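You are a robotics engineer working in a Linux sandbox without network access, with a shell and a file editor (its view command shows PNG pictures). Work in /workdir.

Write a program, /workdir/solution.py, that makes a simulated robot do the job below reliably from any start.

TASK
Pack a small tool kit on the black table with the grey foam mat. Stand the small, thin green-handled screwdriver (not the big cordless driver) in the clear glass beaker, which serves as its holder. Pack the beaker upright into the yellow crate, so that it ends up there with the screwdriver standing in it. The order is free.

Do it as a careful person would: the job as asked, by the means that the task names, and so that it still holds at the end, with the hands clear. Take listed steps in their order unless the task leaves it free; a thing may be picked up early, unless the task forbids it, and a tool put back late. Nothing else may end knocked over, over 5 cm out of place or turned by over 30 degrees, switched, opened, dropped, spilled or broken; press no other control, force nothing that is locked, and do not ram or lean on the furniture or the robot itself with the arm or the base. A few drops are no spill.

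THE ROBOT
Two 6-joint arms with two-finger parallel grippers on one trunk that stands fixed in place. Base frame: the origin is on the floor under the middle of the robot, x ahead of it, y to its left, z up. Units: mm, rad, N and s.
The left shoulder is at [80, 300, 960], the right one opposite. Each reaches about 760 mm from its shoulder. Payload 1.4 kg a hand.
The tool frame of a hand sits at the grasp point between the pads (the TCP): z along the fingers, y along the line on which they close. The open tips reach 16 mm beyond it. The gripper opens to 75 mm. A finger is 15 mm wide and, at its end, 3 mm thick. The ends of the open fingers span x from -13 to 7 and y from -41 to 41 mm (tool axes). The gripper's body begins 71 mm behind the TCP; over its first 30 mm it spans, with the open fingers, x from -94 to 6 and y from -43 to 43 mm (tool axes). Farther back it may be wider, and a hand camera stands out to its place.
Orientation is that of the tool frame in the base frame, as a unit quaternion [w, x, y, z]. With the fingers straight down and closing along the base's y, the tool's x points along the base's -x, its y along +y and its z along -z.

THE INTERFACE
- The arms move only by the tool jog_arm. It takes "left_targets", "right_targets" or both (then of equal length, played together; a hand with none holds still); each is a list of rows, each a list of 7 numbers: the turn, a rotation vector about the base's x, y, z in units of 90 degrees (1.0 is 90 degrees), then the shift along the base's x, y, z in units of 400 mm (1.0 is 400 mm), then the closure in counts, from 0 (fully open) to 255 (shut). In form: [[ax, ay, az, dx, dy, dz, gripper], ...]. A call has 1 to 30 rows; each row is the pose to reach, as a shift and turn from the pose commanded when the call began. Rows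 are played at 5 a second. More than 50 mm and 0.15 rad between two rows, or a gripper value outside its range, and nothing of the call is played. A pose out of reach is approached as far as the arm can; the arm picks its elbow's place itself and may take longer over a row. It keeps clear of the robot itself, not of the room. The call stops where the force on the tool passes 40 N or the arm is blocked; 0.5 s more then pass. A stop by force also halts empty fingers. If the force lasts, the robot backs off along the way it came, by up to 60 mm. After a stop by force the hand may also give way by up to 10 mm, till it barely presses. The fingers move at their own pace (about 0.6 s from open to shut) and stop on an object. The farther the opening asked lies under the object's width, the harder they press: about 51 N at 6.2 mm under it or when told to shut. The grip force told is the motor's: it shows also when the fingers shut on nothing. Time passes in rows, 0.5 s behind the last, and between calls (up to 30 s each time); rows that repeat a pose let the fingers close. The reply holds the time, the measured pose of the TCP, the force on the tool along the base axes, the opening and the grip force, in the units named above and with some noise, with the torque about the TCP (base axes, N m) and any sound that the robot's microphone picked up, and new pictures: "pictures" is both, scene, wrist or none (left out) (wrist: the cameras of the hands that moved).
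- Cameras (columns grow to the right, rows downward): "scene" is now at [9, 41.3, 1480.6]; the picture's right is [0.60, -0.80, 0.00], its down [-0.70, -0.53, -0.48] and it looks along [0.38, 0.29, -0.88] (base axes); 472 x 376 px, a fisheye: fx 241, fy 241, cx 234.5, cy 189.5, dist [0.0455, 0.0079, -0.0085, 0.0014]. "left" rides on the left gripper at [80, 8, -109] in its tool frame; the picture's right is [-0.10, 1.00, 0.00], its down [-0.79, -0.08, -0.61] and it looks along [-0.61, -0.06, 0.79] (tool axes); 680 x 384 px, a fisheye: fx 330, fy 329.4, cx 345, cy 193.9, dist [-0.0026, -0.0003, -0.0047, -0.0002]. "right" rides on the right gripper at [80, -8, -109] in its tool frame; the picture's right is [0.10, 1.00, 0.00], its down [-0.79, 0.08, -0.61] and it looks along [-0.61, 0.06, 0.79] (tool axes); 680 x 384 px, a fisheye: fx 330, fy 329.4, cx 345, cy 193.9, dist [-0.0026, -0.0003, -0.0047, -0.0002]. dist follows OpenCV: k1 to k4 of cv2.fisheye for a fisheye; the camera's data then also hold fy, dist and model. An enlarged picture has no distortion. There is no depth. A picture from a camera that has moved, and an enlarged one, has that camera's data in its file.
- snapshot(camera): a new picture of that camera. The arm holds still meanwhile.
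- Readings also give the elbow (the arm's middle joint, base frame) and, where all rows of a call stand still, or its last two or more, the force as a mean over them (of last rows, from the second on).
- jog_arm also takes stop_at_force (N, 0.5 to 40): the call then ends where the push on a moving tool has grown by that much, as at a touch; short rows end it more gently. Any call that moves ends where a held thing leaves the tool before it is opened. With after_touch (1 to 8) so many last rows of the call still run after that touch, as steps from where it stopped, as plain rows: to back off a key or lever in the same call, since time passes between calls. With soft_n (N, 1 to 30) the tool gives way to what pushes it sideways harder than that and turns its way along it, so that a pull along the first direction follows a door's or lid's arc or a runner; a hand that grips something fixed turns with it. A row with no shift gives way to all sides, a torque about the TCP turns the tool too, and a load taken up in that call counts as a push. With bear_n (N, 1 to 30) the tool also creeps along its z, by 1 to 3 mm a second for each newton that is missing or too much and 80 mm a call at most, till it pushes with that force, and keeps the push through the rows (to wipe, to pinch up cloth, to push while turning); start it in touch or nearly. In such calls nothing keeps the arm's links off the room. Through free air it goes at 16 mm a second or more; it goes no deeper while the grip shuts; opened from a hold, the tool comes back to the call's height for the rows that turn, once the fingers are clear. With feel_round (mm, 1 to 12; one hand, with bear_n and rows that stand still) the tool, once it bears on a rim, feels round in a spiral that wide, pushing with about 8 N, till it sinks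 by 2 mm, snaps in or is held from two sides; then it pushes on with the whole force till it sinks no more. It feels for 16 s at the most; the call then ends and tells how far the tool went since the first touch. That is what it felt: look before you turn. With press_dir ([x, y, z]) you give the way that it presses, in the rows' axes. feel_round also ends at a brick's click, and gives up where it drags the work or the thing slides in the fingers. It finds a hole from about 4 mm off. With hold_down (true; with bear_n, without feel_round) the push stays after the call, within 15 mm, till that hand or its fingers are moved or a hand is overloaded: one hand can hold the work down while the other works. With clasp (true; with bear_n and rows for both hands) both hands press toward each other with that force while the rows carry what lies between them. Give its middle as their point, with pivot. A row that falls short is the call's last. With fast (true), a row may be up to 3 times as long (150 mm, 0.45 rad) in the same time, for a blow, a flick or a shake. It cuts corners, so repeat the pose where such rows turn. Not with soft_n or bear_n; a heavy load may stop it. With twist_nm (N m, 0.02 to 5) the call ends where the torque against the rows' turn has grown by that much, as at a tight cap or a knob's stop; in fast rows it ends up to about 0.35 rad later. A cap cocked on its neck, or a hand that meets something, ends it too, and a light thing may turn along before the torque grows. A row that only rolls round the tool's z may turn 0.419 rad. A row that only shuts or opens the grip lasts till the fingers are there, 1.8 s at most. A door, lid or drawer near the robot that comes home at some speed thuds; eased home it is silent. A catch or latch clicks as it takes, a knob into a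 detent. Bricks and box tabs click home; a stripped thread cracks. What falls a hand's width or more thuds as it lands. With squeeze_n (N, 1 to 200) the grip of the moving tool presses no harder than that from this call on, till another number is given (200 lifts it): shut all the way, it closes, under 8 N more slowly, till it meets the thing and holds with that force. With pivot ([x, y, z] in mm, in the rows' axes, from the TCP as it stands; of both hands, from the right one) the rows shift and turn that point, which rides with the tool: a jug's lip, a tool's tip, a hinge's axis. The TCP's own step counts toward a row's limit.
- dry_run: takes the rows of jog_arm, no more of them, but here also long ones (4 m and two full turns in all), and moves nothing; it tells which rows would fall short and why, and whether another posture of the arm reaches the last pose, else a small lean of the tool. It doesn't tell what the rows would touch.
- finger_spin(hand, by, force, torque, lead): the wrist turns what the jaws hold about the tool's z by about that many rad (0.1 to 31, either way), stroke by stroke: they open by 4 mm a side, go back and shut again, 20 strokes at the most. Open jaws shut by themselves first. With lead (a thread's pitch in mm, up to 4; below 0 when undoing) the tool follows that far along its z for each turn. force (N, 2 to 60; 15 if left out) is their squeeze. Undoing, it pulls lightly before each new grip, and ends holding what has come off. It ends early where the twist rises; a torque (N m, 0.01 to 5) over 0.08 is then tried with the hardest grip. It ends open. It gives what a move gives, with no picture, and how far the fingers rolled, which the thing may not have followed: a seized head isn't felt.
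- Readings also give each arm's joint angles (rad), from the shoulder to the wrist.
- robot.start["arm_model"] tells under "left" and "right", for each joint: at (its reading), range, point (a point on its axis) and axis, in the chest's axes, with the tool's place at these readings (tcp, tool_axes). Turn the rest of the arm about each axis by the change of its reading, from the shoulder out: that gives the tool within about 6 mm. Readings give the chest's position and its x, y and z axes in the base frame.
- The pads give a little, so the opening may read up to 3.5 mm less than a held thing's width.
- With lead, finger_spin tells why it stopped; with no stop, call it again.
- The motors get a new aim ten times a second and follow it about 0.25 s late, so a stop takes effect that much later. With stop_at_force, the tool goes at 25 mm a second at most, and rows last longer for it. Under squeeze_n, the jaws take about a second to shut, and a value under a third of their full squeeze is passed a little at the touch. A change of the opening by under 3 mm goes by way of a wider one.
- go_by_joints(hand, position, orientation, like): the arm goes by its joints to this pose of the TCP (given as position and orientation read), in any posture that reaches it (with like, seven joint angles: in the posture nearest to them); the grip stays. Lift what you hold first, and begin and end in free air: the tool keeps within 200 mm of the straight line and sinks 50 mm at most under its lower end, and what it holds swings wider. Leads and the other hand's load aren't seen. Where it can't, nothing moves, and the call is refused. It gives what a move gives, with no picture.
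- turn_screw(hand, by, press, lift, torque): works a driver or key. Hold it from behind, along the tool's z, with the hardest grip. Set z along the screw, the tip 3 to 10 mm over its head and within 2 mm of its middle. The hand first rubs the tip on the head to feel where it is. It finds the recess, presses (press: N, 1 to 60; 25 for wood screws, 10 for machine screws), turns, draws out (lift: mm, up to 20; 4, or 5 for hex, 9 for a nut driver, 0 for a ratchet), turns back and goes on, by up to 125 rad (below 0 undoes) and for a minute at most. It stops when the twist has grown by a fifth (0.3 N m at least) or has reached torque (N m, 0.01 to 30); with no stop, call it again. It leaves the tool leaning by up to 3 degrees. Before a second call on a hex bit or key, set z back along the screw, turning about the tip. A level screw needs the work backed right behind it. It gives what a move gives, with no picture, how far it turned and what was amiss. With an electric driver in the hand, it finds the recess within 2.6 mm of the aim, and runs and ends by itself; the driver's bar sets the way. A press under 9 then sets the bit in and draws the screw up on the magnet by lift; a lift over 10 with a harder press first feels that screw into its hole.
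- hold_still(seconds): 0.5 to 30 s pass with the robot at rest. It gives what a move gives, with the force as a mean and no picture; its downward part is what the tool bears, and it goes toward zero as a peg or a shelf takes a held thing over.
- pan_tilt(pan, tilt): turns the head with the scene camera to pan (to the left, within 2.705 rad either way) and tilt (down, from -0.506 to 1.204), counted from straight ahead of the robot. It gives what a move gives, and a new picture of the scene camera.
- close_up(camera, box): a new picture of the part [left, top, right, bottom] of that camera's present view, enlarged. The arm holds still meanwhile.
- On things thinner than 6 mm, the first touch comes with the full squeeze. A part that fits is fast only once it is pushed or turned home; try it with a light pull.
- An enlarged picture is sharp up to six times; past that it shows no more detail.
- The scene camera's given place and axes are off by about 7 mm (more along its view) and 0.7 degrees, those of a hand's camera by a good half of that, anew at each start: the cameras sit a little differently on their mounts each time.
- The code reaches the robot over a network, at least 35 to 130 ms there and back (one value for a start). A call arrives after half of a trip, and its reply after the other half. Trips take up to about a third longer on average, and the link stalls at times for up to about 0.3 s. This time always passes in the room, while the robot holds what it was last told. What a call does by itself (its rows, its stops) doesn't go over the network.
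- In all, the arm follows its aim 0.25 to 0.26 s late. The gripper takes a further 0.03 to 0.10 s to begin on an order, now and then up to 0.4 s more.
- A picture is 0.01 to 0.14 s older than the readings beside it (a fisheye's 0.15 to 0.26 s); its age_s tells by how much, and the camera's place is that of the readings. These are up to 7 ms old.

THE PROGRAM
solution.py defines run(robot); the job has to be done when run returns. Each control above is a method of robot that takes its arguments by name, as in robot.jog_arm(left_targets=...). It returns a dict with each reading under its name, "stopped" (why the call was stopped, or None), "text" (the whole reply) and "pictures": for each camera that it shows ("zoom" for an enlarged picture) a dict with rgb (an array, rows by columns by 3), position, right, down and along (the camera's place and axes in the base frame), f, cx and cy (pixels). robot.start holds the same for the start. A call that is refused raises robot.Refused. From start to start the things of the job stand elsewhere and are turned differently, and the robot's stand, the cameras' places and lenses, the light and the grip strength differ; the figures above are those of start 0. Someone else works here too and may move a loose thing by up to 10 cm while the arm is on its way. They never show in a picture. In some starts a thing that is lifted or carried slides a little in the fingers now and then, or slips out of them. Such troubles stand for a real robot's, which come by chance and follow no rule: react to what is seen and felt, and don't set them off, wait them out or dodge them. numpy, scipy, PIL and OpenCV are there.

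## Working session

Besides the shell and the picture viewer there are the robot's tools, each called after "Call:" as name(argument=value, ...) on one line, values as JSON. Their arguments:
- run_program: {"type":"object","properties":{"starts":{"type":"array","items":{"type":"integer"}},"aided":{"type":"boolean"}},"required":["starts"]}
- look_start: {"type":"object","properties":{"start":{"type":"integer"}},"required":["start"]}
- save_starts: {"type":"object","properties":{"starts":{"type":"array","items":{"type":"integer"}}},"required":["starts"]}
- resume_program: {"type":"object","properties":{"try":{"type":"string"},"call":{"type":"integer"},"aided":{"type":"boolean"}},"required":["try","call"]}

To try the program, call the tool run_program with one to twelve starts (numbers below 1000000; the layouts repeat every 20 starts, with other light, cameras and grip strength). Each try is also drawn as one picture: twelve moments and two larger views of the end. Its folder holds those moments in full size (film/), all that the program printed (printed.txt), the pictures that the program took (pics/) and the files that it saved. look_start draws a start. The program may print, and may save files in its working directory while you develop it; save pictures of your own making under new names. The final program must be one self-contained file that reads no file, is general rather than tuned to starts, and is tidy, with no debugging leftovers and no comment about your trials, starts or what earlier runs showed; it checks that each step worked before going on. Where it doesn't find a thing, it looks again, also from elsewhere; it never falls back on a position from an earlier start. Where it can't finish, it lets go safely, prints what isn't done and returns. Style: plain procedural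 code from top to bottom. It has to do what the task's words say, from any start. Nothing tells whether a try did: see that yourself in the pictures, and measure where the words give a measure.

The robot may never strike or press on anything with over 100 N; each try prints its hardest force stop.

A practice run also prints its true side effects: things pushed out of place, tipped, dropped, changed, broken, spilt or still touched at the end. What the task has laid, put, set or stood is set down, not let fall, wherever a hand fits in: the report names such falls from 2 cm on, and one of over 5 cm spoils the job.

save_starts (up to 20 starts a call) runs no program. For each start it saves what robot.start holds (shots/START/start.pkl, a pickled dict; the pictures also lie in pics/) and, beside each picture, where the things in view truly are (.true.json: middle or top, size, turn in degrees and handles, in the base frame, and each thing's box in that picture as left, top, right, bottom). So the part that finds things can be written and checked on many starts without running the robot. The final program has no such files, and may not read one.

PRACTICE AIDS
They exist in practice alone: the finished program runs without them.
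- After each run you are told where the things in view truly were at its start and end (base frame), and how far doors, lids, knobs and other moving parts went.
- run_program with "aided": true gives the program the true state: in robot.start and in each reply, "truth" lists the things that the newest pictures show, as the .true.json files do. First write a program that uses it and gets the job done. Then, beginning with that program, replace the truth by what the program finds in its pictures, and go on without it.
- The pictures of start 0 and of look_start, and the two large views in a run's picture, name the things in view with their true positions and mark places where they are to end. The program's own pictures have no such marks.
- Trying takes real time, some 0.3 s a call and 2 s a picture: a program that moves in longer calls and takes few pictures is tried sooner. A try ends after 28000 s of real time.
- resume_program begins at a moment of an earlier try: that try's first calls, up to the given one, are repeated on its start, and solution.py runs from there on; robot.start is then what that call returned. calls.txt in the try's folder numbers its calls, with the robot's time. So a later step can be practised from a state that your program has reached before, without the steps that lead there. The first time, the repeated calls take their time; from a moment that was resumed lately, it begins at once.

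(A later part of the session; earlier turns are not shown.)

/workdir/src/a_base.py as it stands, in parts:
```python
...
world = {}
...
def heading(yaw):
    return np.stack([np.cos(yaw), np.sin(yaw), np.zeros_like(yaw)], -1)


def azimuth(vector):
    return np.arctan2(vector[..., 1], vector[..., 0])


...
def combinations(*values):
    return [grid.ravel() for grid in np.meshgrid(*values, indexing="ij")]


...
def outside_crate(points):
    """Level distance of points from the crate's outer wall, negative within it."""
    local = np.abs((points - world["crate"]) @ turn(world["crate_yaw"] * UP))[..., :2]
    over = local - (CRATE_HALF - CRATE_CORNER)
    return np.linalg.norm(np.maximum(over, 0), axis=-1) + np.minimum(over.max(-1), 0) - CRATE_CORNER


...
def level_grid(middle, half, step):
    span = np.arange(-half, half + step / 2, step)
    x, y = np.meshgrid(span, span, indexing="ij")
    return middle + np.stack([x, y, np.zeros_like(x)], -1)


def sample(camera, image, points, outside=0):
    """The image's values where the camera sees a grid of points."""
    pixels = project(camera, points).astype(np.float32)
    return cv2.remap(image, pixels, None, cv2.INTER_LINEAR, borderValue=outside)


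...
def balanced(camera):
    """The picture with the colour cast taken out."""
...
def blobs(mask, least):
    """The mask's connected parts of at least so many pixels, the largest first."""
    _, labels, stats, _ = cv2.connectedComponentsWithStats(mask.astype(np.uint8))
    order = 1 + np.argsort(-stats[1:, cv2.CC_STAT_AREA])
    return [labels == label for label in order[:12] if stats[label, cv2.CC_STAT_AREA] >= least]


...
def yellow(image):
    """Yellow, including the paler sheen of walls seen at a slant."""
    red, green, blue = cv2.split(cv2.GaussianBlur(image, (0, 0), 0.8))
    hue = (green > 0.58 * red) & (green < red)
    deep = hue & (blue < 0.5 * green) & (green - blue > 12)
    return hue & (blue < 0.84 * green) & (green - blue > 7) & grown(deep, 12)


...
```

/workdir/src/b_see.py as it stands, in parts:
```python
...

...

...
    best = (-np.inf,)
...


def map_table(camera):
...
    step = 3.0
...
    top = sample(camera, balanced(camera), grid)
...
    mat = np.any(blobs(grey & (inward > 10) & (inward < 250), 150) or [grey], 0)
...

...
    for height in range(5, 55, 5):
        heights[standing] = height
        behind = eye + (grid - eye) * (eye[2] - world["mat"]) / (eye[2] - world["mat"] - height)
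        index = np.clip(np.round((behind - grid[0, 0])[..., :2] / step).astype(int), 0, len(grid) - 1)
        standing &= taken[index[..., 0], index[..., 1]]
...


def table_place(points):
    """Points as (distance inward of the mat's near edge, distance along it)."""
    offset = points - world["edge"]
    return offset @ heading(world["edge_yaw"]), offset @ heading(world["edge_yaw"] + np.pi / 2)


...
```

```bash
        if back and not settle(robot, hand, position - back * unit(rotation[:, 2] - UP), rotation):
            return None
    touch_down(robot, hand, position, rotation)
    hand_picture(robot, hand)
    if not 8 < set_opening(robot, hand, 0.0, squeeze_n=25.0) < 16:
        set_opening(robot, hand, NARROW_OPENING)
        draw_back(robot, hand, 40)
        return None
    hand_picture(robot, hand)
    reached, rotation = true_pose(hand)
    middle, axis = in_hand(*driver, np.r_[reached[:2], position[2]], rotation)
    middle, axis = middle * [1, 0, 1], unit(axis * [1, 0, 1])
    arms[hand]["load"] = middle + np.outer([-TO_END, TO_TIP], axis)
    move_straight(robot, hand, reached + 25 * UP, rotation)
    hand_picture(robot, hand)
    return middle, axis


def let_go(robot, hand):
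    set_opening(robot, hand, NARROW_OPENING)
    arms[hand]["load"] = np.zeros((0, 3))
    draw_back(robot, hand, 45)


def lay_driver(robot, hand, held, spot):
    middle, axis = held
    facing = np.sign(axis[0])
    rotation = attitude(azimuth(-facing * spot[1]), np.arctan2(-facing * axis[2], facing * axis[0]))
    position = spot[0] - rotation @ middle
    travel(robot, hand, inverse(hand, position + 25 * UP, rotation)[0][0])
    settle(robot, hand, position + 20 * UP, rotation, 3.0)
    hand_picture(robot, hand)
    touch_down(robot, hand, position, rotation)
    let_go(robot, hand)
    return None


def insert_driver(robot, hand, held):
    positions, rotations, merit = rate_insertions(hand, *held)
    position, rotation = positions[merit.argmax()], rotations[merit.argmax()]
    travel(robot, hand, inverse(hand, position, rotation)[0][0], descend=False)
    sight_crate(hand, hand_picture(robot, hand))
    scene_close_up(robot, world["beaker"] + 90 * UP, 40)
    move_straight(robot, hand, position + 35 * UP, rotation, pace=8.0, stop_at_force=14.0)
    sight_crate(hand, hand_picture(robot, hand))
    settle(robot, hand, position + 25 * UP, rotation)
    move_straight(robot, hand, position, rotation, pace=5.0, stop_at_force=14.0)
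    hand_picture(robot, hand)
    scene_close_up(robot, world["beaker"] + 70 * UP, 34)
    let_go(robot, hand)
    hand_picture(robot, hand)
    return None


def stand_driver(robot):
    """Take the screwdriver and stand it in the beaker, or lay it ready for that. Returns what went wrong, or None."""
    plan = plan_driver()
    if plan is None:
        return "the screwdriver is out of reach"
    hand, grasp, spot = plan
    if not get_bearings(robot, hand):
        return "the hand's camera did not find the crate"
    held = take_driver(robot, hand, grasp)
    if held is None:
        return "the fingers did not get the screwdriver"
    return insert_driver(robot, hand, held) if spot is None else lay_driver(robot, hand, held, spot)


def survey(robot):
    """Look at the table with the arms drawn back. Returns the step that is due, or None when all is done."""
    for hand in HANDS:
        park(robot, hand)
    refind_crate(robot)
    wide = scene_close_up(robot, world["crate"], 112)
    map_table(wide)
    world["beaker"] = find_beaker(robot)
    if world["beaker"] is None:
        return None
    if outside_crate(world["beaker"]) > 0:
        return pack_beaker
    if driver_stands_in_beaker(robot):
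        return None
    world["driver"] = find_driver(robot, wide)
    return stand_driver if world["driver"] is not None else None


def run(robot):
    world.clear()
    world["mat"] = BENCH_HEIGHT
    for hand in HANDS:
        set_up_arm(robot.start, hand)
        park(robot, hand)
    if not find_crate(robot):
        print("Not done: the yellow crate was not found.")
        return
    for _ in range(6):
        step = survey(robot)
        if step is None:
            return
        trouble = step(robot)
        if trouble:
            print(trouble)
E
cat > z_dev.py <<'E'


# ======== development wrapper
import pickle, time, functools, traceback, copy
np.set_printoptions(precision=1, suppress=True, linewidth=200)
LOG = []; TRACE = []; STACK = []; NOW = {'t': 0, 'truth': None}
def _short(v):
    if isinstance(v, dict): return '{..}'
    if isinstance(v, (tuple, list)): return '(' + ','.join(_short(x) for x in v) + ')'
    if isinstance(v, np.ndarray): return np.array2string(v, precision=2 if np.abs(v).max(initial=0) < 7 else 1, separator=',').replace(' ', '') if v.size <= 6 else f'<{v.shape}>'
    if isinstance(v, (float, np.floating)): return f'{v:.2f}'
    if isinstance(v, Proxy): return ''
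    if callable(v): return getattr(v, '__name__', '?')
    return str(v)
def _tr(s): TRACE.append(f"{NOW['t']:6.1f} " + '  ' * len(STACK) + s)
class Proxy:
    def __init__(s, r): s.r = r; s.start = r.start; s.Refused = r.Refused; LOG.append(('start', [], {}, r.start, None, None))
    def __getattr__(s, n):
        def f(**kw):
            r = getattr(s.r, n)(**kw)
            LOG.append((n, list(STACK), kw, r, {k: v for k, v in world.items() if k not in ('view', 'clutter')}, {h: {k: v for k, v in a.items() if k != 'reading'} for h, a in arms.items()}))
            NOW['t'] = r.get('time_s', NOW['t'])
            extra = [l for l in r['text'].split('\n') if not l.startswith(('left_', 'right_', 'time_s', 'chest', 'head')) and 'joints allow' not in l and 'times; it has' not in l and l.strip()]
            if n == 'jog_arm':
                h = 'left' if 'left_targets' in kw else 'right'; old = arms[h]['reading']; arms[h]['reading'] = r
                _tr(f"#{len(LOG)-1} jog {h[0]} n={len(kw[h+'_targets'])} d={_short(np.array(kw[h+'_targets'][-1][3:6])*400)} -> {_short(true_pose(h)[0])} F={r[h+'_contact_force']} w={r[h+'_grip_width']} g={r[h+'_gripper_force']} {r['stopped'] or ''} {extra or ''}")
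                arms[h]['reading'] = old
            else: _tr(f"#{len(LOG)-1} {n} {kw.get('camera','')} {extra or ''}")
            return r
        return f
def _wrap(name):
    g = globals()[name]
    @functools.wraps(g)
    def f(*a, **k):
        i = len(TRACE); _tr(f"{name}({','.join(_short(x) for x in a)})"); STACK.append(name); t0 = time.process_time()
        try: r = g(*a, **k)
        finally: STACK.pop()
        more = ''
        if name == 'sight_crate': e = arms[a[0]]['error']; more = f" err {np.degrees(e[:6])} {e[6:]} tcp {true_pose(a[0])[0]-read_pose(a[0])[0]}"
        if name == 'fit_mount': more = f" {arms[a[0]]['mount']} {arms[a[0]]['mount_score']:.2f}"
        if name == 'map_table': more = f" edge {world['edge']} yaw {np.degrees(world['edge_yaw']):.0f} strip {world['strip_width']} sides {world['sides']}"
        if name in ('find_crate', 'refind_crate') and r: more = f" {world['crate']} {np.degrees(world['crate_yaw']):.1f}"
        dt = time.process_time() - t0
        TRACE[i] += f" => {_short(r)}{more}" + (f" [{dt:.1f}s]" if dt > 1.5 else '')
        return r
    globals()[name] = f
for _n in WRAP: 
    if _n in globals(): _wrap(_n)
_run = run
def run(robot):
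    try: _run(Proxy(robot))
    except Exception: print(traceback.format_exc()[-900:])
    pickle.dump(LOG, open('log.pkl', 'wb')); open('trace.txt', 'w').write('\n'.join(TRACE) + '\n')
E
sed -i "s/^_run = run/_run = run/; s/^for _n in WRAP: /WRAP = 'find_crate refind_crate crate_stayed map_table find_beaker rim_candidates lying_driver find_driver driver_stands_in_beaker sight_crate fit_mount get_bearings plan_beaker plan_driver plan_put_down pack_beaker take_driver lay_driver insert_driver stand_driver survey touch_down settle park travel let_go'.split()\nfor _n in WRAP:/" z_dev.py
cd ..; cat > build.sh <<'E'
#!/bin/bash
cd /workdir; cat src/[a-e]_*.py > prog.py
if [ "$1" = dev ]; then cat prog.py src/z_dev.py > solution.py; else cp prog.py solution.py; fi
python3 -c "import solution"; wc -l prog.py
E
chmod +x build.sh; ./build.sh dev
cat > o1.py <<'E'
import pickle,glob,time,numpy as np,cv2
import prog as P
from xlib import truth
np.set_printoptions(precision=2,suppress=True,linewidth=200)
out=[]
for f in sorted(glob.glob('runs/005_*/log.pkl')):
    L=pickle.load(open(f,'rb')); d=dict(L); st=L[0][1]; W=P.world; W.clear()
    for h in P.HANDS: P.set_up_arm(st,h)
    t0=time.time()
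    cr,yaw,n=P.fit_crate(d['crate']['pictures']['zoom'],890,20); W.update(crate=cr,crate_yaw=yaw,mat=cr[2]); tc=truth(st,'yellow crate'); off=cr-np.r_[tc['centre'][:2],888]
    wide=d['wide']['pictures']['zoom']; P.map_table(wide)
    c=P.rim_candidates(wide,cr+75*P.UP,250,1.,2); c2=P.rim_candidates(d['beaker']['pictures']['zoom'],c[0][0],14,.5,1)[0]; W['beaker']=c2[0]-75*P.UP
    sd=np.array(truth(st,'trim screwdriver')['centre'])+off; W['driver']=dr=P.lying_driver(d['sd']['pictures']['zoom'],np.r_[sd[:2],cr[2]+6.5],25)
    print(f[9:16],'off',off,np.degrees(yaw).round(1),tc['yaw'],n,'beaker',W['beaker']-off-truth(st,'glass beaker')['centre'],round(c[0][1],2),round(c[1][1],2),round(c2[1],2),'sd',dr[0]-sd,np.degrees(P.azimuth(dr[1])).round(),'edge',W['edge']-off,np.degrees(W['edge_yaw']).round(),W['strip_width'],W['sides'],'t',round(time.time()-t0,1))
    t0=time.time(); pb=P.plan_beaker(); t1=time.time()
    W['beaker']=cr+4*P.UP; pd=P.plan_driver()
    print('   ',pb and (pb[0],np.degrees(pb[1:])),round(t1-t0,1),pd and (pd[0],np.array(pd[1])*[1,57.3,57.3,1],pd[2]),round(time.time()-t1,1))
    if pd and pd[2]: W['driver']=pd[2]; pd=P.plan_driver(); print('   again',pd and (pd[0],np.array(pd[1])*[1,57.3,57.3,1],pd[2]))
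    top=P.sample(wide,wide['rgb'],P.level_grid(cr,420,3.))[::-1,::-1,::-1]
    out.append(np.vstack([top,np.dstack([(W['clutter']*5).astype(np.uint8)[::-1,::-1]]*3)]))
cv2.imwrite('pics/m.png',np.hstack(out))
E
python3 o1.py
```

```text
1106 prog.py
start1/ off [-5.62 -1.94 -2.87] -8.6 -9.0 426 beaker [ -0.5   0.  -37. ] 0.96 0.42 0.97 sd [ 3.14 -0.81  0.5 ] 166.0 edge [550.06  89.37 888.  ] -3.0 9.0 [-283.95  329.55] t 0.9
    ('left', array([-3.89, 52.  ])) 0.4 None 0.7
start13 off [-11.8    1.69 -14.85] -0.0 -180.0 424 beaker [  0.   -0.5 -37. ] 0.57 0.41 0.64 sd [ 2.47 -0.45  0.5 ] 166.0 edge [546.   147.47 888.  ] -1.0 9.0 [-289.89  388.6 ] t 0.8
    ('left', array([-22.52,  46.  ])) 0.3 None 0.7
start18 off [ 7.1  -4.68  3.54] 33.6 33.0 430 beaker [  0.   1. -37.] 0.93 0.36 0.96 sd [3.51 0.5  0.5 ] -149.0 edge [340.55 418.64 888.  ] 51.0 93.0 [-302.95  324.12] t 0.9
    ('left', array([ 7.01, 24.  ])) 0.3 ('left', array([ 1.,  6., -6.,  2.]), [array([259.94, 435.91, 890.04]), array([-0.5 ,  0.87,  0.  ])]) 1.2
   again ('left', array([  1., -36.,   0.,  24.]), None)
start2/ off [  3.96  -8.14 -12.35] -0.3 180.0 422 beaker [ -0.5  -1.  -37. ] 0.94 0.32 0.98 sd [ 4.74 -1.27  0.5 ] 164.0 edge [547.   110.64 888.  ] -1.0 102.0 [-281.73  379.27] t 0.8
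    ('left', array([-37.5,  50. ])) 0.3 None 1.0
start4/ off [0.11 3.04 0.17] 0.2 180.0 425 beaker [  0.5   0.  -37. ] 0.43 0.36 0.51 sd [ 4.05 -0.55  0.5 ] 166.0 edge [553.02 111.5  888.  ] -2.0 9.0 [-291.82  304.04] t 0.8
    ('left', array([-25.18,  58.  ])) 0.3 None 0.7
start9/ off [ 12.9   -2.35 -12.1 ] 0.6 180.0 409 beaker [  3.   1. -37.] 0.47 0.33 0.65 sd [ 3.06 -1.11  0.5 ] 167.0 edge [547.   159.78 888.  ] 0.0 9.0 [-288.26  347.46] t 0.8
    ('left', array([25.03, 64.  ])) 0.3 None 0.7
```

View /workdir/pics/m.png

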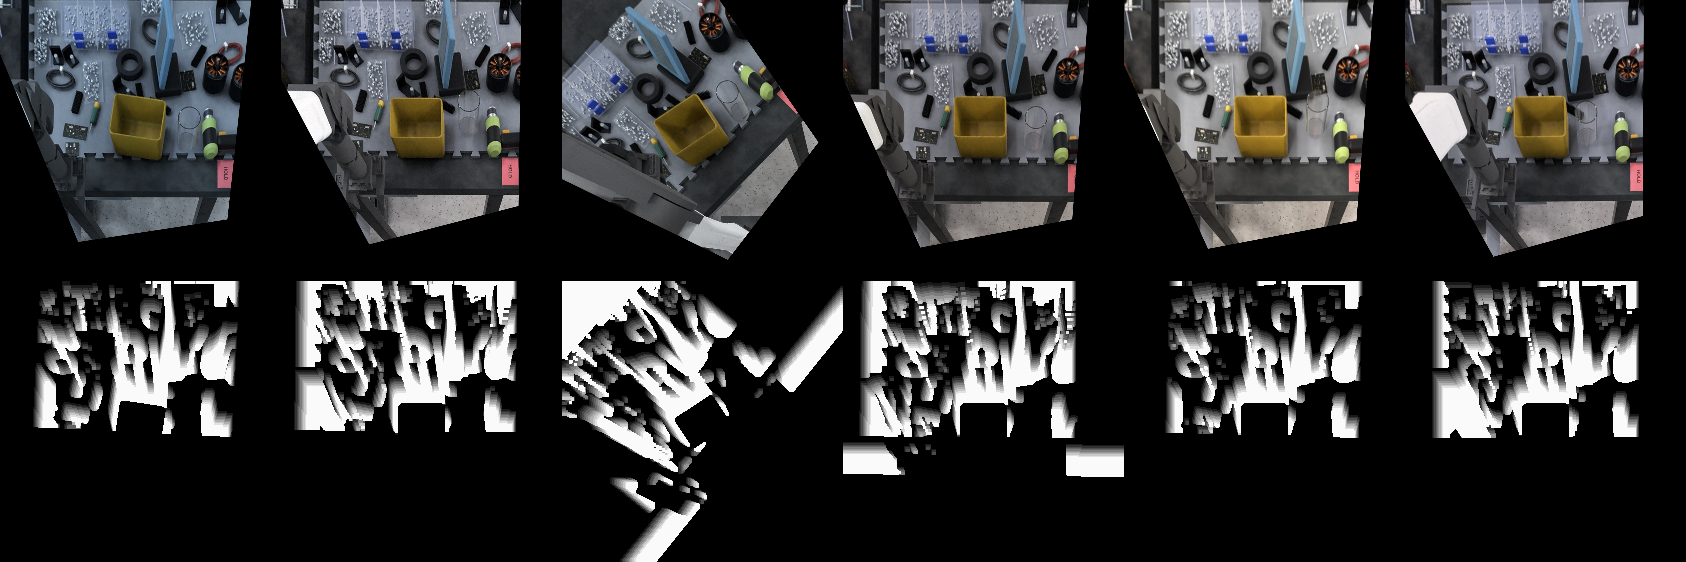

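```bash
cd /workdir; python3 - <<'E'
s=open('src/b_see.py').read()
a=s.index('def map_table'); b=s.index('def table_place')
new='''def find_strip(grid, shade):
    """The mat's near edge as a point and the heading inward of it, and the bare table's width before it.

    shade is 1 where the top view is light, -1 where it is dark and 0 elsewhere."""
    offset = grid[shade != 0] - world["crate"]
    shade = shade[shade != 0]
    best = (-np.inf,)
    for yaw in azimuth(world["crate"]) + np.radians(np.arange(-60, 60, 0.5)):
        bands = np.floor((offset @ heading(yaw) + 400) / 4).astype(int)
        inside = (bands >= 0) & (bands < 120)
        profile = np.convolve(np.bincount(bands[inside], shade[inside], 120), np.ones(3))[2:-2]
        mat, table = combinations(np.arange(40, 100), np.arange(14, 36))
        steps = profile[mat + 4] - profile[mat - 3] + profile[mat - table - 3] - profile[mat - table]
        best = max(best, (steps.max(), yaw, 4.0 * mat[steps.argmax()] - 400, 4.0 * table[steps.argmax()]))
    _, yaw, depth, width = best
    return world["crate"] + depth * heading(yaw), yaw, width - 18      # the table's front face shows too


def map_table(camera):
    """Find the mat's edges and the bare strip before it, and bound the height of the clutter."""
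    step = 3.0
    grid = level_grid(world["crate"], 420.0, step)
    top = sample(camera, balanced(camera), grid)
    light = cv2.medianBlur(top.mean(2), 3)
    neutral = (np.ptp(top, axis=2) < 0.2 * light + 6) & (light > 0)
    plain = neutral & (cv2.morphologyEx(light, cv2.MORPH_GRADIENT, np.ones((3, 3))) < 0.25 * light + 6)
    mat_light = np.percentile(light[plain & (np.abs(outside_crate(grid) - 70) < 60)], 75)
    dark = light < 0.62 * mat_light
    grey = plain & ~dark & (light < 1.3 * mat_light)
    world["edge"], world["edge_yaw"], world["strip_width"] = find_strip(grid, neutral * np.where(dark, -1, 1))
    inward, along = table_place(grid)
    mat = np.any(blobs(grey & (inward > 10) & (inward < 250), 150) or [grey], 0)
    left, right = world["sides"] = np.percentile(along[mat], [0.3, 99.7])
    on_mat = (inward > 22) & (along > left + 10) & (along < right - 10)
    on_strip = (inward < -8) & (inward > -world["strip_width"])

    taken = (on_mat & ~grey) | (on_strip & ~(neutral & dark)) | yellow(top)
    taken = cv2.morphologyEx(taken.astype(np.uint8), cv2.MORPH_OPEN, np.ones((3, 3))) > 0
    eye, standing, heights = camera["position"], taken.copy(), np.zeros(light.shape, np.float32)
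    for height in range(5, 55, 5):
        heights[standing] = height
        behind = eye + (grid - eye) * (eye[2] - world["mat"]) / (eye[2] - world["mat"] - height)
        index = np.clip(np.round((behind - grid[0, 0])[..., :2] / step).astype(int), 0, len(grid) - 1)
        standing &= taken[index[..., 0], index[..., 1]]
    heights[outside_crate(grid) < 8] = 0
    world.update(clutter=cv2.dilate(heights, np.ones((3, 3))), map_corner=grid[0, 0], map_step=step)


'''
s=s[:a]+new.replace('left, right = world["sides"]','first, last = world["sides"]').replace('along > left + 10) & (along < right - 10','along > first + 10) & (along < last - 10')+s[b:]
open('src/b_see.py','w').write(s)
E
./build.sh dev; wc -l src/*; python3 o1.py
```

```text
1103 prog.py
  225 src/a_base.py
  255 src/b_see.py
  260 src/c_arm.py
  170 src/d_plan.py
  193 src/e_act.py
   54 src/z_dev.py
 1157 total
start1/ off [-5.62 -1.94 -2.87] -8.6 -9.0 426 beaker [ -0.5   0.  -37. ] 0.96 0.42 0.97 sd [ 3.14 -0.81  0.5 ] 166.0 edge [546.   87.3 888. ] -0.0 98.0 [-287.57  321.99] t 0.5
    ('left', array([-3.89, 52.  ])) 0.3 None 0.9
start13 off [-11.8    1.69 -14.85] -0.0 -180.0 424 beaker [  0.   -0.5 -37. ] 0.57 0.41 0.64 sd [ 2.47 -0.45  0.5 ] 166.0 edge [543.   147.09 888.  ] -0.0 98.0 [-290.83  387.27] t 0.4
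    ('left', array([-22.52,  46.  ])) 0.3 ('left', array([ 1., 39.,  6., -6.]), [array([483.35, 228.02, 871.65]), array([-0.24, -0.97,  0.  ])]) 0.9
   again ('left', array([ 1., -6.,  0., 20.]), [array([483.32, 213.02, 871.65]), array([ 0.17, -0.98,  0.  ])])
start18 off [ 7.1  -4.68  3.54] 33.6 33.0 430 beaker [  0.   1. -37.] 0.93 0.36 0.96 sd [3.51 0.5  0.5 ] -149.0 edge [342.12 430.68 888.  ] 45.0 98.0 [-294.15  357.68] t 0.5
    ('left', array([ 7.01, 24.  ])) 0.2 ('left', array([ 1.,  3., -6.,  2.]), [array([261.79, 446.31, 890.04]), array([-0.5 ,  0.87,  0.  ])]) 1.0
   again ('left', array([  1., -36.,   0.,  24.]), None)
start2/ off [  3.96  -8.14 -12.35] -0.3 180.0 422 beaker [ -0.5  -1.  -37. ] 0.94 0.32 0.98 sd [ 4.74 -1.27  0.5 ] 164.0 edge [542.   110.69 888.  ] -1.0 98.0 [-281.78  379.27] t 0.4
    ('left', array([-37.5,  50. ])) 0.3 None 0.9
start4/ off [0.11 3.04 0.17] 0.2 180.0 425 beaker [  0.5   0.  -37. ] 0.43 0.36 0.51 sd [ 4.05 -0.55  0.5 ] 166.0 edge [542.   109.41 888.  ] 0.0 98.0 [-294.6   298.57] t 0.4
    ('left', array([-25.18,  58.  ])) 0.3 None 0.9
start9/ off [ 12.9   -2.35 -12.1 ] 0.6 180.0 409 beaker [  3.   1. -37.] 0.47 0.33 0.65 sd [ 3.06 -1.11  0.5 ] 167.0 edge [542.01 159.17 888.  ] 1.0 98.0 [-288.89  346.13] t 0.4
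    ('left', array([25.03, 64.  ])) 0.3 None 0.8
```

```bash
cd /workdir && ls && wc -l src/* && cat build.sh && cat src/a_base.py
```

```text
build.sh
f1.pkl
f1.py
f2.py
f3.py
f4.py
g1.py
kin.py
mont.py
o1.py
ov.py
pics
prog.py
runs
shots
solution.py
src
start0
t1.py
t2.py
t3.py
t4.py
vis.py
x1.py
x2.py
xlib.py
  225 src/a_base.py
  255 src/b_see.py
  260 src/c_arm.py
  170 src/d_plan.py
  193 src/e_act.py
   54 src/z_dev.py
 1157 total
#!/bin/bash
cd /workdir; cat src/[a-e]_*.py > prog.py
if [ "$1" = dev ]; then cat prog.py src/z_dev.py > solution.py; else cp prog.py solution.py; fi
python3 -c "import solution"; wc -l prog.py
"""Pack the glass beaker into the yellow crate and stand the small screwdriver in it, tip down.

The scene camera finds the things, and its frame is the working frame. The crate, whose shape is
known, is the landmark by which a hand's camera tells where that hand truly is. Lengths are in mm.
"""
import cv2
import numpy as np
from scipy.ndimage import map_coordinates
from scipy.optimize import least_squares
from scipy.spatial.transform import Rotation

UP = np.array([0.0, 0.0, 1.0])
HANDS = ("left", "right")

BENCH_HEIGHT = 890.0            # rough; the crate's apparent size gives the mat's real height
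MAT_THICKNESS = 8.0
CRATE_HALF = np.array([55.2, 70.1])
CRATE_CORNER, CRATE_HEIGHT, CRATE_WALL = 12.5, 70.0, 4.0
BEAKER_RADIUS, BEAKER_HEIGHT, BEAKER_WALL = 30.0, 75.0, 3.0
HANDLE_RADIUS = 6.5
TO_TIP, TO_CAP, TO_END = 46.5, 32.0, 41.5       # from the middle of the screwdriver's green part
SAFE_HEIGHT = 100.0             # over the mat, for everything that travels
FULL_OPENING, NARROW_OPENING = 75.0, 27.0

# A finger in the tool frame, y counted from its pad: the corners of its end, and the edges that
# the hand's camera sees against the background.
FINGER_END = np.array([[7.0, 0.0, 12.5], [-7.0, 0.0, 16.0]])
FINGER_EDGES = np.array([[[-7.1, 0.0, 14.9], [-39.9, 0.0, -34.3]],
                         [[1.9, 9.1, -6.4], [6.9, 1.4, 11.8]],
                         [[5.6, 19.1, -42.5], [2.1, 8.2, -6.0]]])

world = {}
arms = {}


# ---------------------------------------------------------------- geometry

def turn(vector):
    return Rotation.from_rotvec(vector).as_matrix()


def turn_between(start, end):
    return Rotation.from_matrix(end @ np.swapaxes(start, -1, -2)).as_rotvec()


def unit(vector):
    return vector / (np.linalg.norm(vector, axis=-1, keepdims=True) + 1e-12)


def heading(yaw):
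    return np.stack([np.cos(yaw), np.sin(yaw), np.zeros_like(yaw)], -1)


def azimuth(vector):
    return np.arctan2(vector[..., 1], vector[..., 0])


def apply(rotation, vector):
    return np.einsum("...ij,...j->...i", rotation, vector)


def combinations(*values):
    return [grid.ravel() for grid in np.meshgrid(*values, indexing="ij")]


def attitude(yaw, lean, bank=0.0):
    """Tool axes for fingers that point down, leaning toward the heading yaw, banked about it."""
    x, y, z = np.eye(3)
    yaw, lean, bank = (np.asarray(angle, float)[..., None] for angle in (yaw, lean, bank))
    return turn(yaw * z) @ turn(bank * x) @ turn(-lean * y) @ np.diag([-1.0, 1.0, -1.0])


def circle(radius, count):
    return radius * heading(np.linspace(0, 2 * np.pi, count, endpoint=False))


def crate_points(place, yaw):
    """Points whose convex hull is the crate's outside."""
    angles = (np.arange(4)[:, None] + np.linspace(0, 1, 5)).ravel() * np.pi / 2
    signs = np.repeat([[1, 1], [-1, 1], [-1, -1], [1, -1]], 5, axis=0)
    corners = np.c_[signs * (CRATE_HALF - CRATE_CORNER), np.zeros(20)]
    rings = ((1.2, CRATE_HEIGHT), (0.0, CRATE_HEIGHT - 1.2), (0.2, 5.8), (1.3, 3.3), (3.7, 2.3))
    points = [corners + (CRATE_CORNER - inset) * heading(angles) + z * UP for inset, z in rings]
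    return np.vstack(points) @ turn(yaw * UP).T + place


def outside_crate(points):
    """Level distance of points from the crate's outer wall, negative within it."""
    local = np.abs((points - world["crate"]) @ turn(world["crate_yaw"] * UP))[..., :2]
    over = local - (CRATE_HALF - CRATE_CORNER)
    return np.linalg.norm(np.maximum(over, 0), axis=-1) + np.minimum(over.max(-1), 0) - CRATE_CORNER


def finger_points(opening):
    """Points along the edges of the two wedge-shaped fingers, in the tool frame."""
    ends = [[7, 0, 12.5], [7, 3, 12.5], [-7, 0, 16], [-7, 3, 16], [0, 3, 14]]
    roots = [[3, 0, -57], [3, 33, -57], [-56, 0, -57], [-56, 33, -57], [-26, 33, -57]]
    one = np.linspace(ends, roots, 11).reshape(-1, 3) + [0, opening / 2, 0]
    return np.vstack([one, one * [1, -1, 1]])


def hand_points(hand, opening):
    """Points on the fingers, the gripper's body, the wrist and the camera on its stalk."""
    body = np.stack(combinations([-94, -60, -25, 6], [-43, -22, 0, 22, 43], [-71, -101]), -1)
    wrist = np.vstack([circle(45, 8) + [-44, 0, z] for z in (-150, -200)])
    lens = np.array([80.0, 8.0 if hand == "left" else -8.0, -109.0])
    housing = lens + np.stack(combinations([-8, 20], [-13, 13], [-20, 8]), -1)
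    stalk = np.linspace(lens + [0, 0, -5], [0, 0, -115], 8)
    return np.vstack([finger_points(opening), body, wrist, housing, stalk])


# ---------------------------------------------------------------- cameras

def project(camera, points):
    offset = np.atleast_2d(points) - camera["position"]
    x, y, z = offset @ camera["right"], offset @ camera["down"], offset @ camera["along"]
    if camera.get("model") == "fisheye":
        radius = np.hypot(x, y) + 1e-9
        angle = np.arctan2(radius, z)
        scale = angle * np.polyval(np.r_[camera["dist"][::-1], 1], angle ** 2) / radius
    else:
        scale = 1 / np.maximum(z, 1e-3)
    return np.stack([camera["f"] * x * scale + camera["cx"],
                     camera.get("fy", camera["f"]) * y * scale + camera["cy"]], -1)


def rays(camera, pixels):
    pixels = np.atleast_2d(pixels)
    x = (pixels[:, 0] - camera["cx"]) / camera["f"]
    y = (pixels[:, 1] - camera["cy"]) / camera.get("fy", camera["f"])
    z = np.ones(len(x))
    if camera.get("model") == "fisheye":
        radius = angle = np.hypot(x, y) + 1e-9
        for _ in range(6):
            angle = radius / np.polyval(np.r_[camera["dist"][::-1], 1], angle ** 2)
        x, y, z = x / radius * np.sin(angle), y / radius * np.sin(angle), np.cos(angle)
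    return unit(np.c_[x, y, z] @ np.array([camera["right"], camera["down"], camera["along"]]))


def on_level(camera, pixels, height):
    directions = rays(camera, pixels)
    reach = (height - camera["position"][2]) / np.minimum(directions[:, 2], -1e-3)
    return camera["position"] + reach[:, None] * directions


def moved_camera(camera, rotation, shift):
    moved = dict(camera, position=rotation @ camera["position"] + shift)
    moved.update({axis: rotation @ camera[axis] for axis in ("right", "down", "along")})
    return moved


def level_grid(middle, half, step):
    span = np.arange(-half, half + step / 2, step)
    x, y = np.meshgrid(span, span, indexing="ij")
    return middle + np.stack([x, y, np.zeros_like(x)], -1)


def sample(camera, image, points, outside=0):
    """The image's values where the camera sees a grid of points."""
    pixels = project(camera, points).astype(np.float32)
    return cv2.remap(image, pixels, None, cv2.INTER_LINEAR, borderValue=outside)


def close_up(robot, name, view, point, half):
    """An enlarged picture round a point; view is that camera's plain picture."""
    size = np.array(view["rgb"].shape[1::-1])
    middle = np.clip(project(view, point)[0], half, size - half - 1)
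    box = [int(edge) for edge in np.r_[middle - half, middle + half]]
    return robot.close_up(camera=name, box=box)["pictures"]["zoom"]


def scene_close_up(robot, point, half):
    return close_up(robot, "scene", world["view"], point, half)


def balanced(camera):
    """The picture with the colour cast taken out."""
    image = camera["rgb"].astype(np.float32)
    pixels = image[::3, ::3].reshape(-1, 3)
    pixels = pixels[(pixels.min(1) > 30) & (pixels.max(1) < 245)]
    tints = pixels / pixels.mean(1, keepdims=True)
    greys = tints[np.abs(tints - 1).max(1) < 0.25]
    return image / np.median(greys, 0) if len(greys) > 100 else image


def log_brightness(camera, blur):
    return np.log(cv2.GaussianBlur(camera["rgb"].astype(np.float32).mean(2), (0, 0), blur) + 12)


def grown(mask, by):
    disc = cv2.getStructuringElement(cv2.MORPH_ELLIPSE, (2 * by + 1, 2 * by + 1))
    return cv2.dilate(mask.astype(np.uint8), disc) > 0


def blobs(mask, least):
    """The mask's connected parts of at least so many pixels, the largest first."""
    _, labels, stats, _ = cv2.connectedComponentsWithStats(mask.astype(np.uint8))
    order = 1 + np.argsort(-stats[1:, cv2.CC_STAT_AREA])
    return [labels == label for label in order[:12] if stats[label, cv2.CC_STAT_AREA] >= least]


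def pixels_of(mask):
    return np.argwhere(mask)[:, ::-1].astype(float)


def silhouette(camera, points):
    mask = np.zeros(camera["rgb"].shape[:2], np.uint8)
    pixels = np.clip(project(camera, points), -3000, 3000)
    cv2.fillConvexPoly(mask, cv2.convexHull(pixels.round().astype(np.int32)), 1)
    return mask > 0


def yellow(image):
    """Yellow, including the paler sheen of walls seen at a slant."""
    red, green, blue = cv2.split(cv2.GaussianBlur(image, (0, 0), 0.8))
    hue = (green > 0.58 * red) & (green < red)
    deep = hue & (blue < 0.5 * green) & (green - blue > 12)
    return hue & (blue < 0.84 * green) & (green - blue > 7) & grown(deep, 12)


def dark_green(image):
    """The handle's bluish green, unlike the lime of the cordless driver."""
    red, green, blue = cv2.split(cv2.GaussianBlur(image, (0, 0), 0.8))
    return (green > 1.2 * red) & (green - red > 9) & (green > 1.06 * blue) & (blue > 0.92 * red)
```

```bash
cd /workdir && cat src/b_see.py
```

```text
# ---------------------------------------------------------------- finding the things

def yellow_outline(camera, hidden=None):
    """Sub-pixel points on the outline of the picture's large yellow parts."""
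    image = balanced(camera)
    parts = blobs(cv2.morphologyEx(yellow(image).astype(np.uint8), cv2.MORPH_OPEN, np.ones((3, 3))), 400)
    if not parts:
        return np.zeros((0, 2))
    mask = np.any([part for part in parts if part.sum() > 0.15 * parts[0].sum()], 0).astype(np.uint8)
    contours = cv2.findContours(mask, cv2.RETR_EXTERNAL, cv2.CHAIN_APPROX_NONE)[0]
    points = np.vstack(contours)[::2, 0]
    usable = np.zeros(mask.shape, bool)
    usable[6:-6, 6:-6] = True
    if hidden is not None:
        usable &= ~hidden
    points = points[usable[points[:, 1], points[:, 0]]]
    slope = np.dstack(np.gradient(cv2.GaussianBlur(mask.astype(np.float32), (0, 0), 2.5))[::-1])
    outward = -unit(slope[points[:, 1], points[:, 0]])
    chroma = cv2.GaussianBlur(image[..., :2].mean(2) - image[..., 2], (0, 0), 0.6)
    steps = np.arange(-3.5, 3.6, 0.5)
    across = points[:, None] + steps[:, None] * outward[:, None]
    fall = np.maximum(-np.diff(map_coordinates(chroma, [across[..., 1], across[..., 0]], order=1)), 0) ** 2
    return points + (fall @ (steps[:-1] + 0.25) / (fall.sum(1) + 1e-9))[:, None] * outward


def outline_gaps(camera, pixels, points):
    """How many pixels each given pixel lies outside the silhouette of the points' convex hull."""
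    sights = unit(points - camera["position"])
    middle = unit(sights.mean(0))
    side = unit(np.cross(middle, camera["down"]))
    flat = np.c_[sights @ side, sights @ np.cross(middle, side)] / np.maximum(sights @ middle, 0.05)[:, None]
    hull = sights[cv2.convexHull(flat.astype(np.float32), returnPoints=False)[:, 0]]
    normals = unit(np.cross(hull, np.roll(hull, -1, 0)))
    normals *= -np.sign(normals @ middle)[:, None]
    return (rays(camera, pixels) @ normals.T).max(1) * camera["f"]


def softened(gaps, scale):
    """Residuals in which outliers count little."""
    return np.sign(gaps) * scale * np.sqrt(np.log1p((gaps / scale) ** 2))


def fit_crate(camera, height, height_doubt):
    """The crate's place and yaw in a close-up, and the number of outline points that agree."""
    outline = yellow_outline(camera)
    if len(outline) < 60:
        return None, None, 0
    middle = on_level(camera, outline.mean(0), height + CRATE_HEIGHT / 2)[0]

    def residuals(x, scale):
        gaps = outline_gaps(camera, outline, crate_points(x[:3], x[3]))
        return np.r_[softened(gaps, scale), (x[2] - height) / height_doubt]

    fits = []
    for yaw in np.radians([0, 45, 90, 135]):
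        x = np.r_[middle[:2], height, yaw]
        for scale in (8.0, 2.5, 0.8):
            x = least_squares(residuals, x, args=(scale,), x_scale=[1, 1, 1, 0.02], max_nfev=30).x
        fits.append((x[:3], x[3], int(np.sum(np.abs(residuals(x, 100.0)) < 1.5))))
    return max(fits, key=lambda fit: fit[2])


def find_crate(robot):
    """Turn the head to the crate and measure it; the head is left there."""
    for pan in (0.3, -0.5, 1.0):
        wide = robot.pan_tilt(pan=pan, tilt=0.85)["pictures"]["scene"]
        places = [on_level(wide, pixels_of(part).mean(0), BENCH_HEIGHT + CRATE_HEIGHT / 2)[0]
                  for part in blobs(yellow(balanced(wide)), 150)]
        for place in [place for place in places if np.hypot(*place[:2]) < 1000][:3]:
            sight = place - wide["position"]
            tilt = min(1.15, np.arctan2(-sight[2], np.hypot(*sight[:2])))
            world["view"] = robot.pan_tilt(pan=float(azimuth(sight)), tilt=float(tilt))["pictures"]["scene"]
            crate, yaw, agreeing = fit_crate(scene_close_up(robot, place, 45), BENCH_HEIGHT, 20.0)
            if agreeing > 150:
                world.update(crate=crate, crate_yaw=yaw, mat=crate[2])
                return True
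    return False


def crate_stayed(camera):
    """Whether what a scene close-up shows of the crate still lies where it was."""
    outline = yellow_outline(camera)
    if len(outline) < 40:
        return False
    gaps = outline_gaps(camera, outline, crate_points(world["crate"], world["crate_yaw"]))
    return np.mean(gaps > 4) < 0.15 and np.sum(np.abs(gaps) < 2.5) > 25


def refind_crate(robot):
    """Measure the crate anew with the head as it stands."""
    near = on_level(world["view"], project(world["view"], world["crate"]), world["mat"])[0]
    for half in (48, 75):
        crate, yaw, agreeing = fit_crate(scene_close_up(robot, near + 35 * UP, half), world["mat"], 0.05)
        if agreeing > 6000 / half:
            world.update(crate=crate, crate_yaw=yaw)
            return True
    return False


def find_strip(grid, shade):
    """The mat's near edge as a point and the heading inward of it, and the bare table's width before it.

    shade is 1 where the top view is light, -1 where it is dark and 0 elsewhere."""
    offset = grid[shade != 0] - world["crate"]
    shade = shade[shade != 0]
    best = (-np.inf,)
    for yaw in azimuth(world["crate"]) + np.radians(np.arange(-60, 60, 0.5)):
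        bands = np.floor((offset @ heading(yaw) + 400) / 4).astype(int)
        inside = (bands >= 0) & (bands < 120)
        profile = np.convolve(np.bincount(bands[inside], shade[inside], 120), np.ones(3))[2:-2]
        mat, table = combinations(np.arange(40, 100), np.arange(14, 36))
        steps = profile[mat + 4] - profile[mat - 3] + profile[mat - table - 3] - profile[mat - table]
        best = max(best, (steps.max(), yaw, 4.0 * mat[steps.argmax()] - 400, 4.0 * table[steps.argmax()]))
    _, yaw, depth, width = best
    return world["crate"] + depth * heading(yaw), yaw, width - 18      # the table's front face shows too


def map_table(camera):
    """Find the mat's edges and the bare strip before it, and bound the height of the clutter."""
    step = 3.0
    grid = level_grid(world["crate"], 420.0, step)
    top = sample(camera, balanced(camera), grid)
    light = cv2.medianBlur(top.mean(2), 3)
    neutral = (np.ptp(top, axis=2) < 0.2 * light + 6) & (light > 0)
    plain = neutral & (cv2.morphologyEx(light, cv2.MORPH_GRADIENT, np.ones((3, 3))) < 0.25 * light + 6)
    mat_light = np.percentile(light[plain & (np.abs(outside_crate(grid) - 70) < 60)], 75)
    dark = light < 0.62 * mat_light
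    grey = plain & ~dark & (light < 1.3 * mat_light)
    world["edge"], world["edge_yaw"], world["strip_width"] = find_strip(grid, neutral * np.where(dark, -1, 1))
    inward, along = table_place(grid)
    mat = np.any(blobs(grey & (inward > 10) & (inward < 250), 150) or [grey], 0)
    first, last = world["sides"] = np.percentile(along[mat], [0.3, 99.7])
    on_mat = (inward > 22) & (along > first + 10) & (along < last - 10)
    on_strip = (inward < -8) & (inward > -world["strip_width"])

    taken = (on_mat & ~grey) | (on_strip & ~(neutral & dark)) | yellow(top)
    taken = cv2.morphologyEx(taken.astype(np.uint8), cv2.MORPH_OPEN, np.ones((3, 3))) > 0
    eye, standing, heights = camera["position"], taken.copy(), np.zeros(light.shape, np.float32)
    for height in range(5, 55, 5):
        heights[standing] = height
        behind = eye + (grid - eye) * (eye[2] - world["mat"]) / (eye[2] - world["mat"] - height)
        index = np.clip(np.round((behind - grid[0, 0])[..., :2] / step).astype(int), 0, len(grid) - 1)
        standing &= taken[index[..., 0], index[..., 1]]
    heights[outside_crate(grid) < 8] = 0
    world.update(clutter=cv2.dilate(heights, np.ones((3, 3))), map_corner=grid[0, 0], map_step=step)


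def table_place(points):
    """Points as (distance inward of the mat's near edge, distance along it)."""
    offset = points - world["edge"]
    return offset @ heading(world["edge_yaw"]), offset @ heading(world["edge_yaw"] + np.pi / 2)


def ground_under(point):
    if outside_crate(point) < 0:
        return world["mat"] + CRATE_WALL
    return world["mat"] - (MAT_THICKNESS if table_place(point)[0] < 0 else 0.0)


def clutter_at(points):
    index = np.round((points - world["map_corner"])[..., :2] / world["map_step"]).astype(int)
    index = np.clip(index, 0, len(world["clutter"]) - 1)
    return world["clutter"][index[..., 0], index[..., 1]]


def ring_scores(camera, middle, half, step, radius, angles):
    """For a level grid of centres, the share of a circle's arc that shows as a thin dark line."""
    sight = middle - camera["position"]
    stretch = np.linalg.norm(sight) / max(abs(sight[2]), 1.0)
    top = sample(camera, log_brightness(camera, 0.6), level_grid(middle, half + radius + 14, step))
    centres = level_grid(middle, half, step)
    size, mid = (len(centres), len(centres)), (len(top) - 1) / 2
    total = np.zeros(size, np.float32)
    for angle in angles:
        out, round_ = heading(angle), heading(angle + np.pi / 2)
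        off = angle - azimuth(sight)
        gap = min(12.0, 1.9 * np.hypot(stretch * np.cos(off), np.sin(off)))
        inner, line, outer = (
            sum(cv2.getRectSubPix(top, size, tuple(mid + (reach * out + slide * round_)[1::-1] / step))
                for slide in (-1.2, 0.0, 1.2)) / 3
            for reach in (radius - gap, radius, radius + gap))
        total += np.clip((np.minimum(inner, outer) - line) / 0.06, -0.3, 1.0)
    return centres, total / len(angles)


def rim_candidates(camera, middle, half, step, count):
    """The likeliest centres of the beaker's rim at the height of middle, with their scores."""
    centres, scores = ring_scores(camera, middle, half, step, BEAKER_RADIUS - 1.2,
                                  np.linspace(0, 2 * np.pi, 72, endpoint=False))
    found = []
    for _ in range(count):
        index = np.unravel_index(scores.argmax(), scores.shape)
        found.append((centres[index], float(scores[index])))
        scores[np.linalg.norm(centres - centres[index], axis=-1) < 20] = -1
    return found


def find_beaker(robot):
    """The middle of the standing beaker's foot, or None."""
    rim = world["crate"] + BEAKER_HEIGHT * UP
    centre, score = rim_candidates(scene_close_up(robot, rim, 36), rim + CRATE_WALL * UP, 42, 0.5, 1)[0]
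    if score > 0.55 and outside_crate(centre) < -BEAKER_RADIUS + 4:
        return centre - BEAKER_HEIGHT * UP
    best = (None, 0.4)
    for aside in (0, -200, 200):
        middle = rim + aside * heading(world["edge_yaw"] + np.pi / 2)
        for rough, _ in rim_candidates(scene_close_up(robot, middle, 75), middle, 250, 1.0, 3):
            rough[2] = ground_under(rough) + BEAKER_HEIGHT
            found = rim_candidates(scene_close_up(robot, rough, 34), rough, 14, 0.5, 1)[0]
            best = max(best, found, key=lambda candidate: candidate[1])
            if best[1] > 0.6:
                return best[0] - BEAKER_HEIGHT * UP
    return None if best[0] is None else best[0] - BEAKER_HEIGHT * UP


def lying_driver(camera, near, reach):
    """The screwdriver lying near a point at that height: its green middle and the way to its tip."""
    step = 0.75
    grid = level_grid(near, reach + 50, step)
    top = sample(camera, balanced(camera), grid)
    gold = yellow(top)
    for part in blobs(dark_green(top), 180 / step ** 2):
        points = grid[part]
        middle = points.mean(0)
        spread, axes = np.linalg.eigh(np.cov(points[:, :2].T))
        if np.linalg.norm(middle - near) > reach or not 30 < np.sqrt(12 * spread[1]) < 70:
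            continue
        axis = np.r_[axes[:, 1], 0]
        ends = [gold[np.linalg.norm(grid - (middle + sign * TO_CAP * axis), axis=-1) < 6].mean() for sign in (1, -1)]
        if max(ends) > 0.3:
            return middle, axis * (1 if ends[1] > ends[0] else -1)
    return None


def find_driver(robot, wide):
    """The lying screwdriver, looked for in a wide close-up and measured in a narrow one."""
    for part in blobs(dark_green(balanced(wide)), 25)[:4]:
        pixel = pixels_of(part).mean(0)
        rough = on_level(wide, pixel, world["mat"] + HANDLE_RADIUS)[0]
        rough = on_level(wide, pixel, ground_under(rough) + HANDLE_RADIUS)[0]
        driver = lying_driver(scene_close_up(robot, rough, 34), rough, 25)
        if driver is not None:
            return driver
    return None


def driver_stands_in_beaker(robot):
    """Whether the handle and the cap show where they would with the screwdriver leaning in the beaker."""
    foot = world["beaker"]
    camera = scene_close_up(robot, foot + 50 * UP, 30)
    glass = np.vstack([circle(BEAKER_RADIUS + 4, 24) + foot + z * UP for z in (0, BEAKER_HEIGHT + 12)])
    green = dark_green(balanced(camera)) & silhouette(camera, glass)
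    return green.sum() > 40
```

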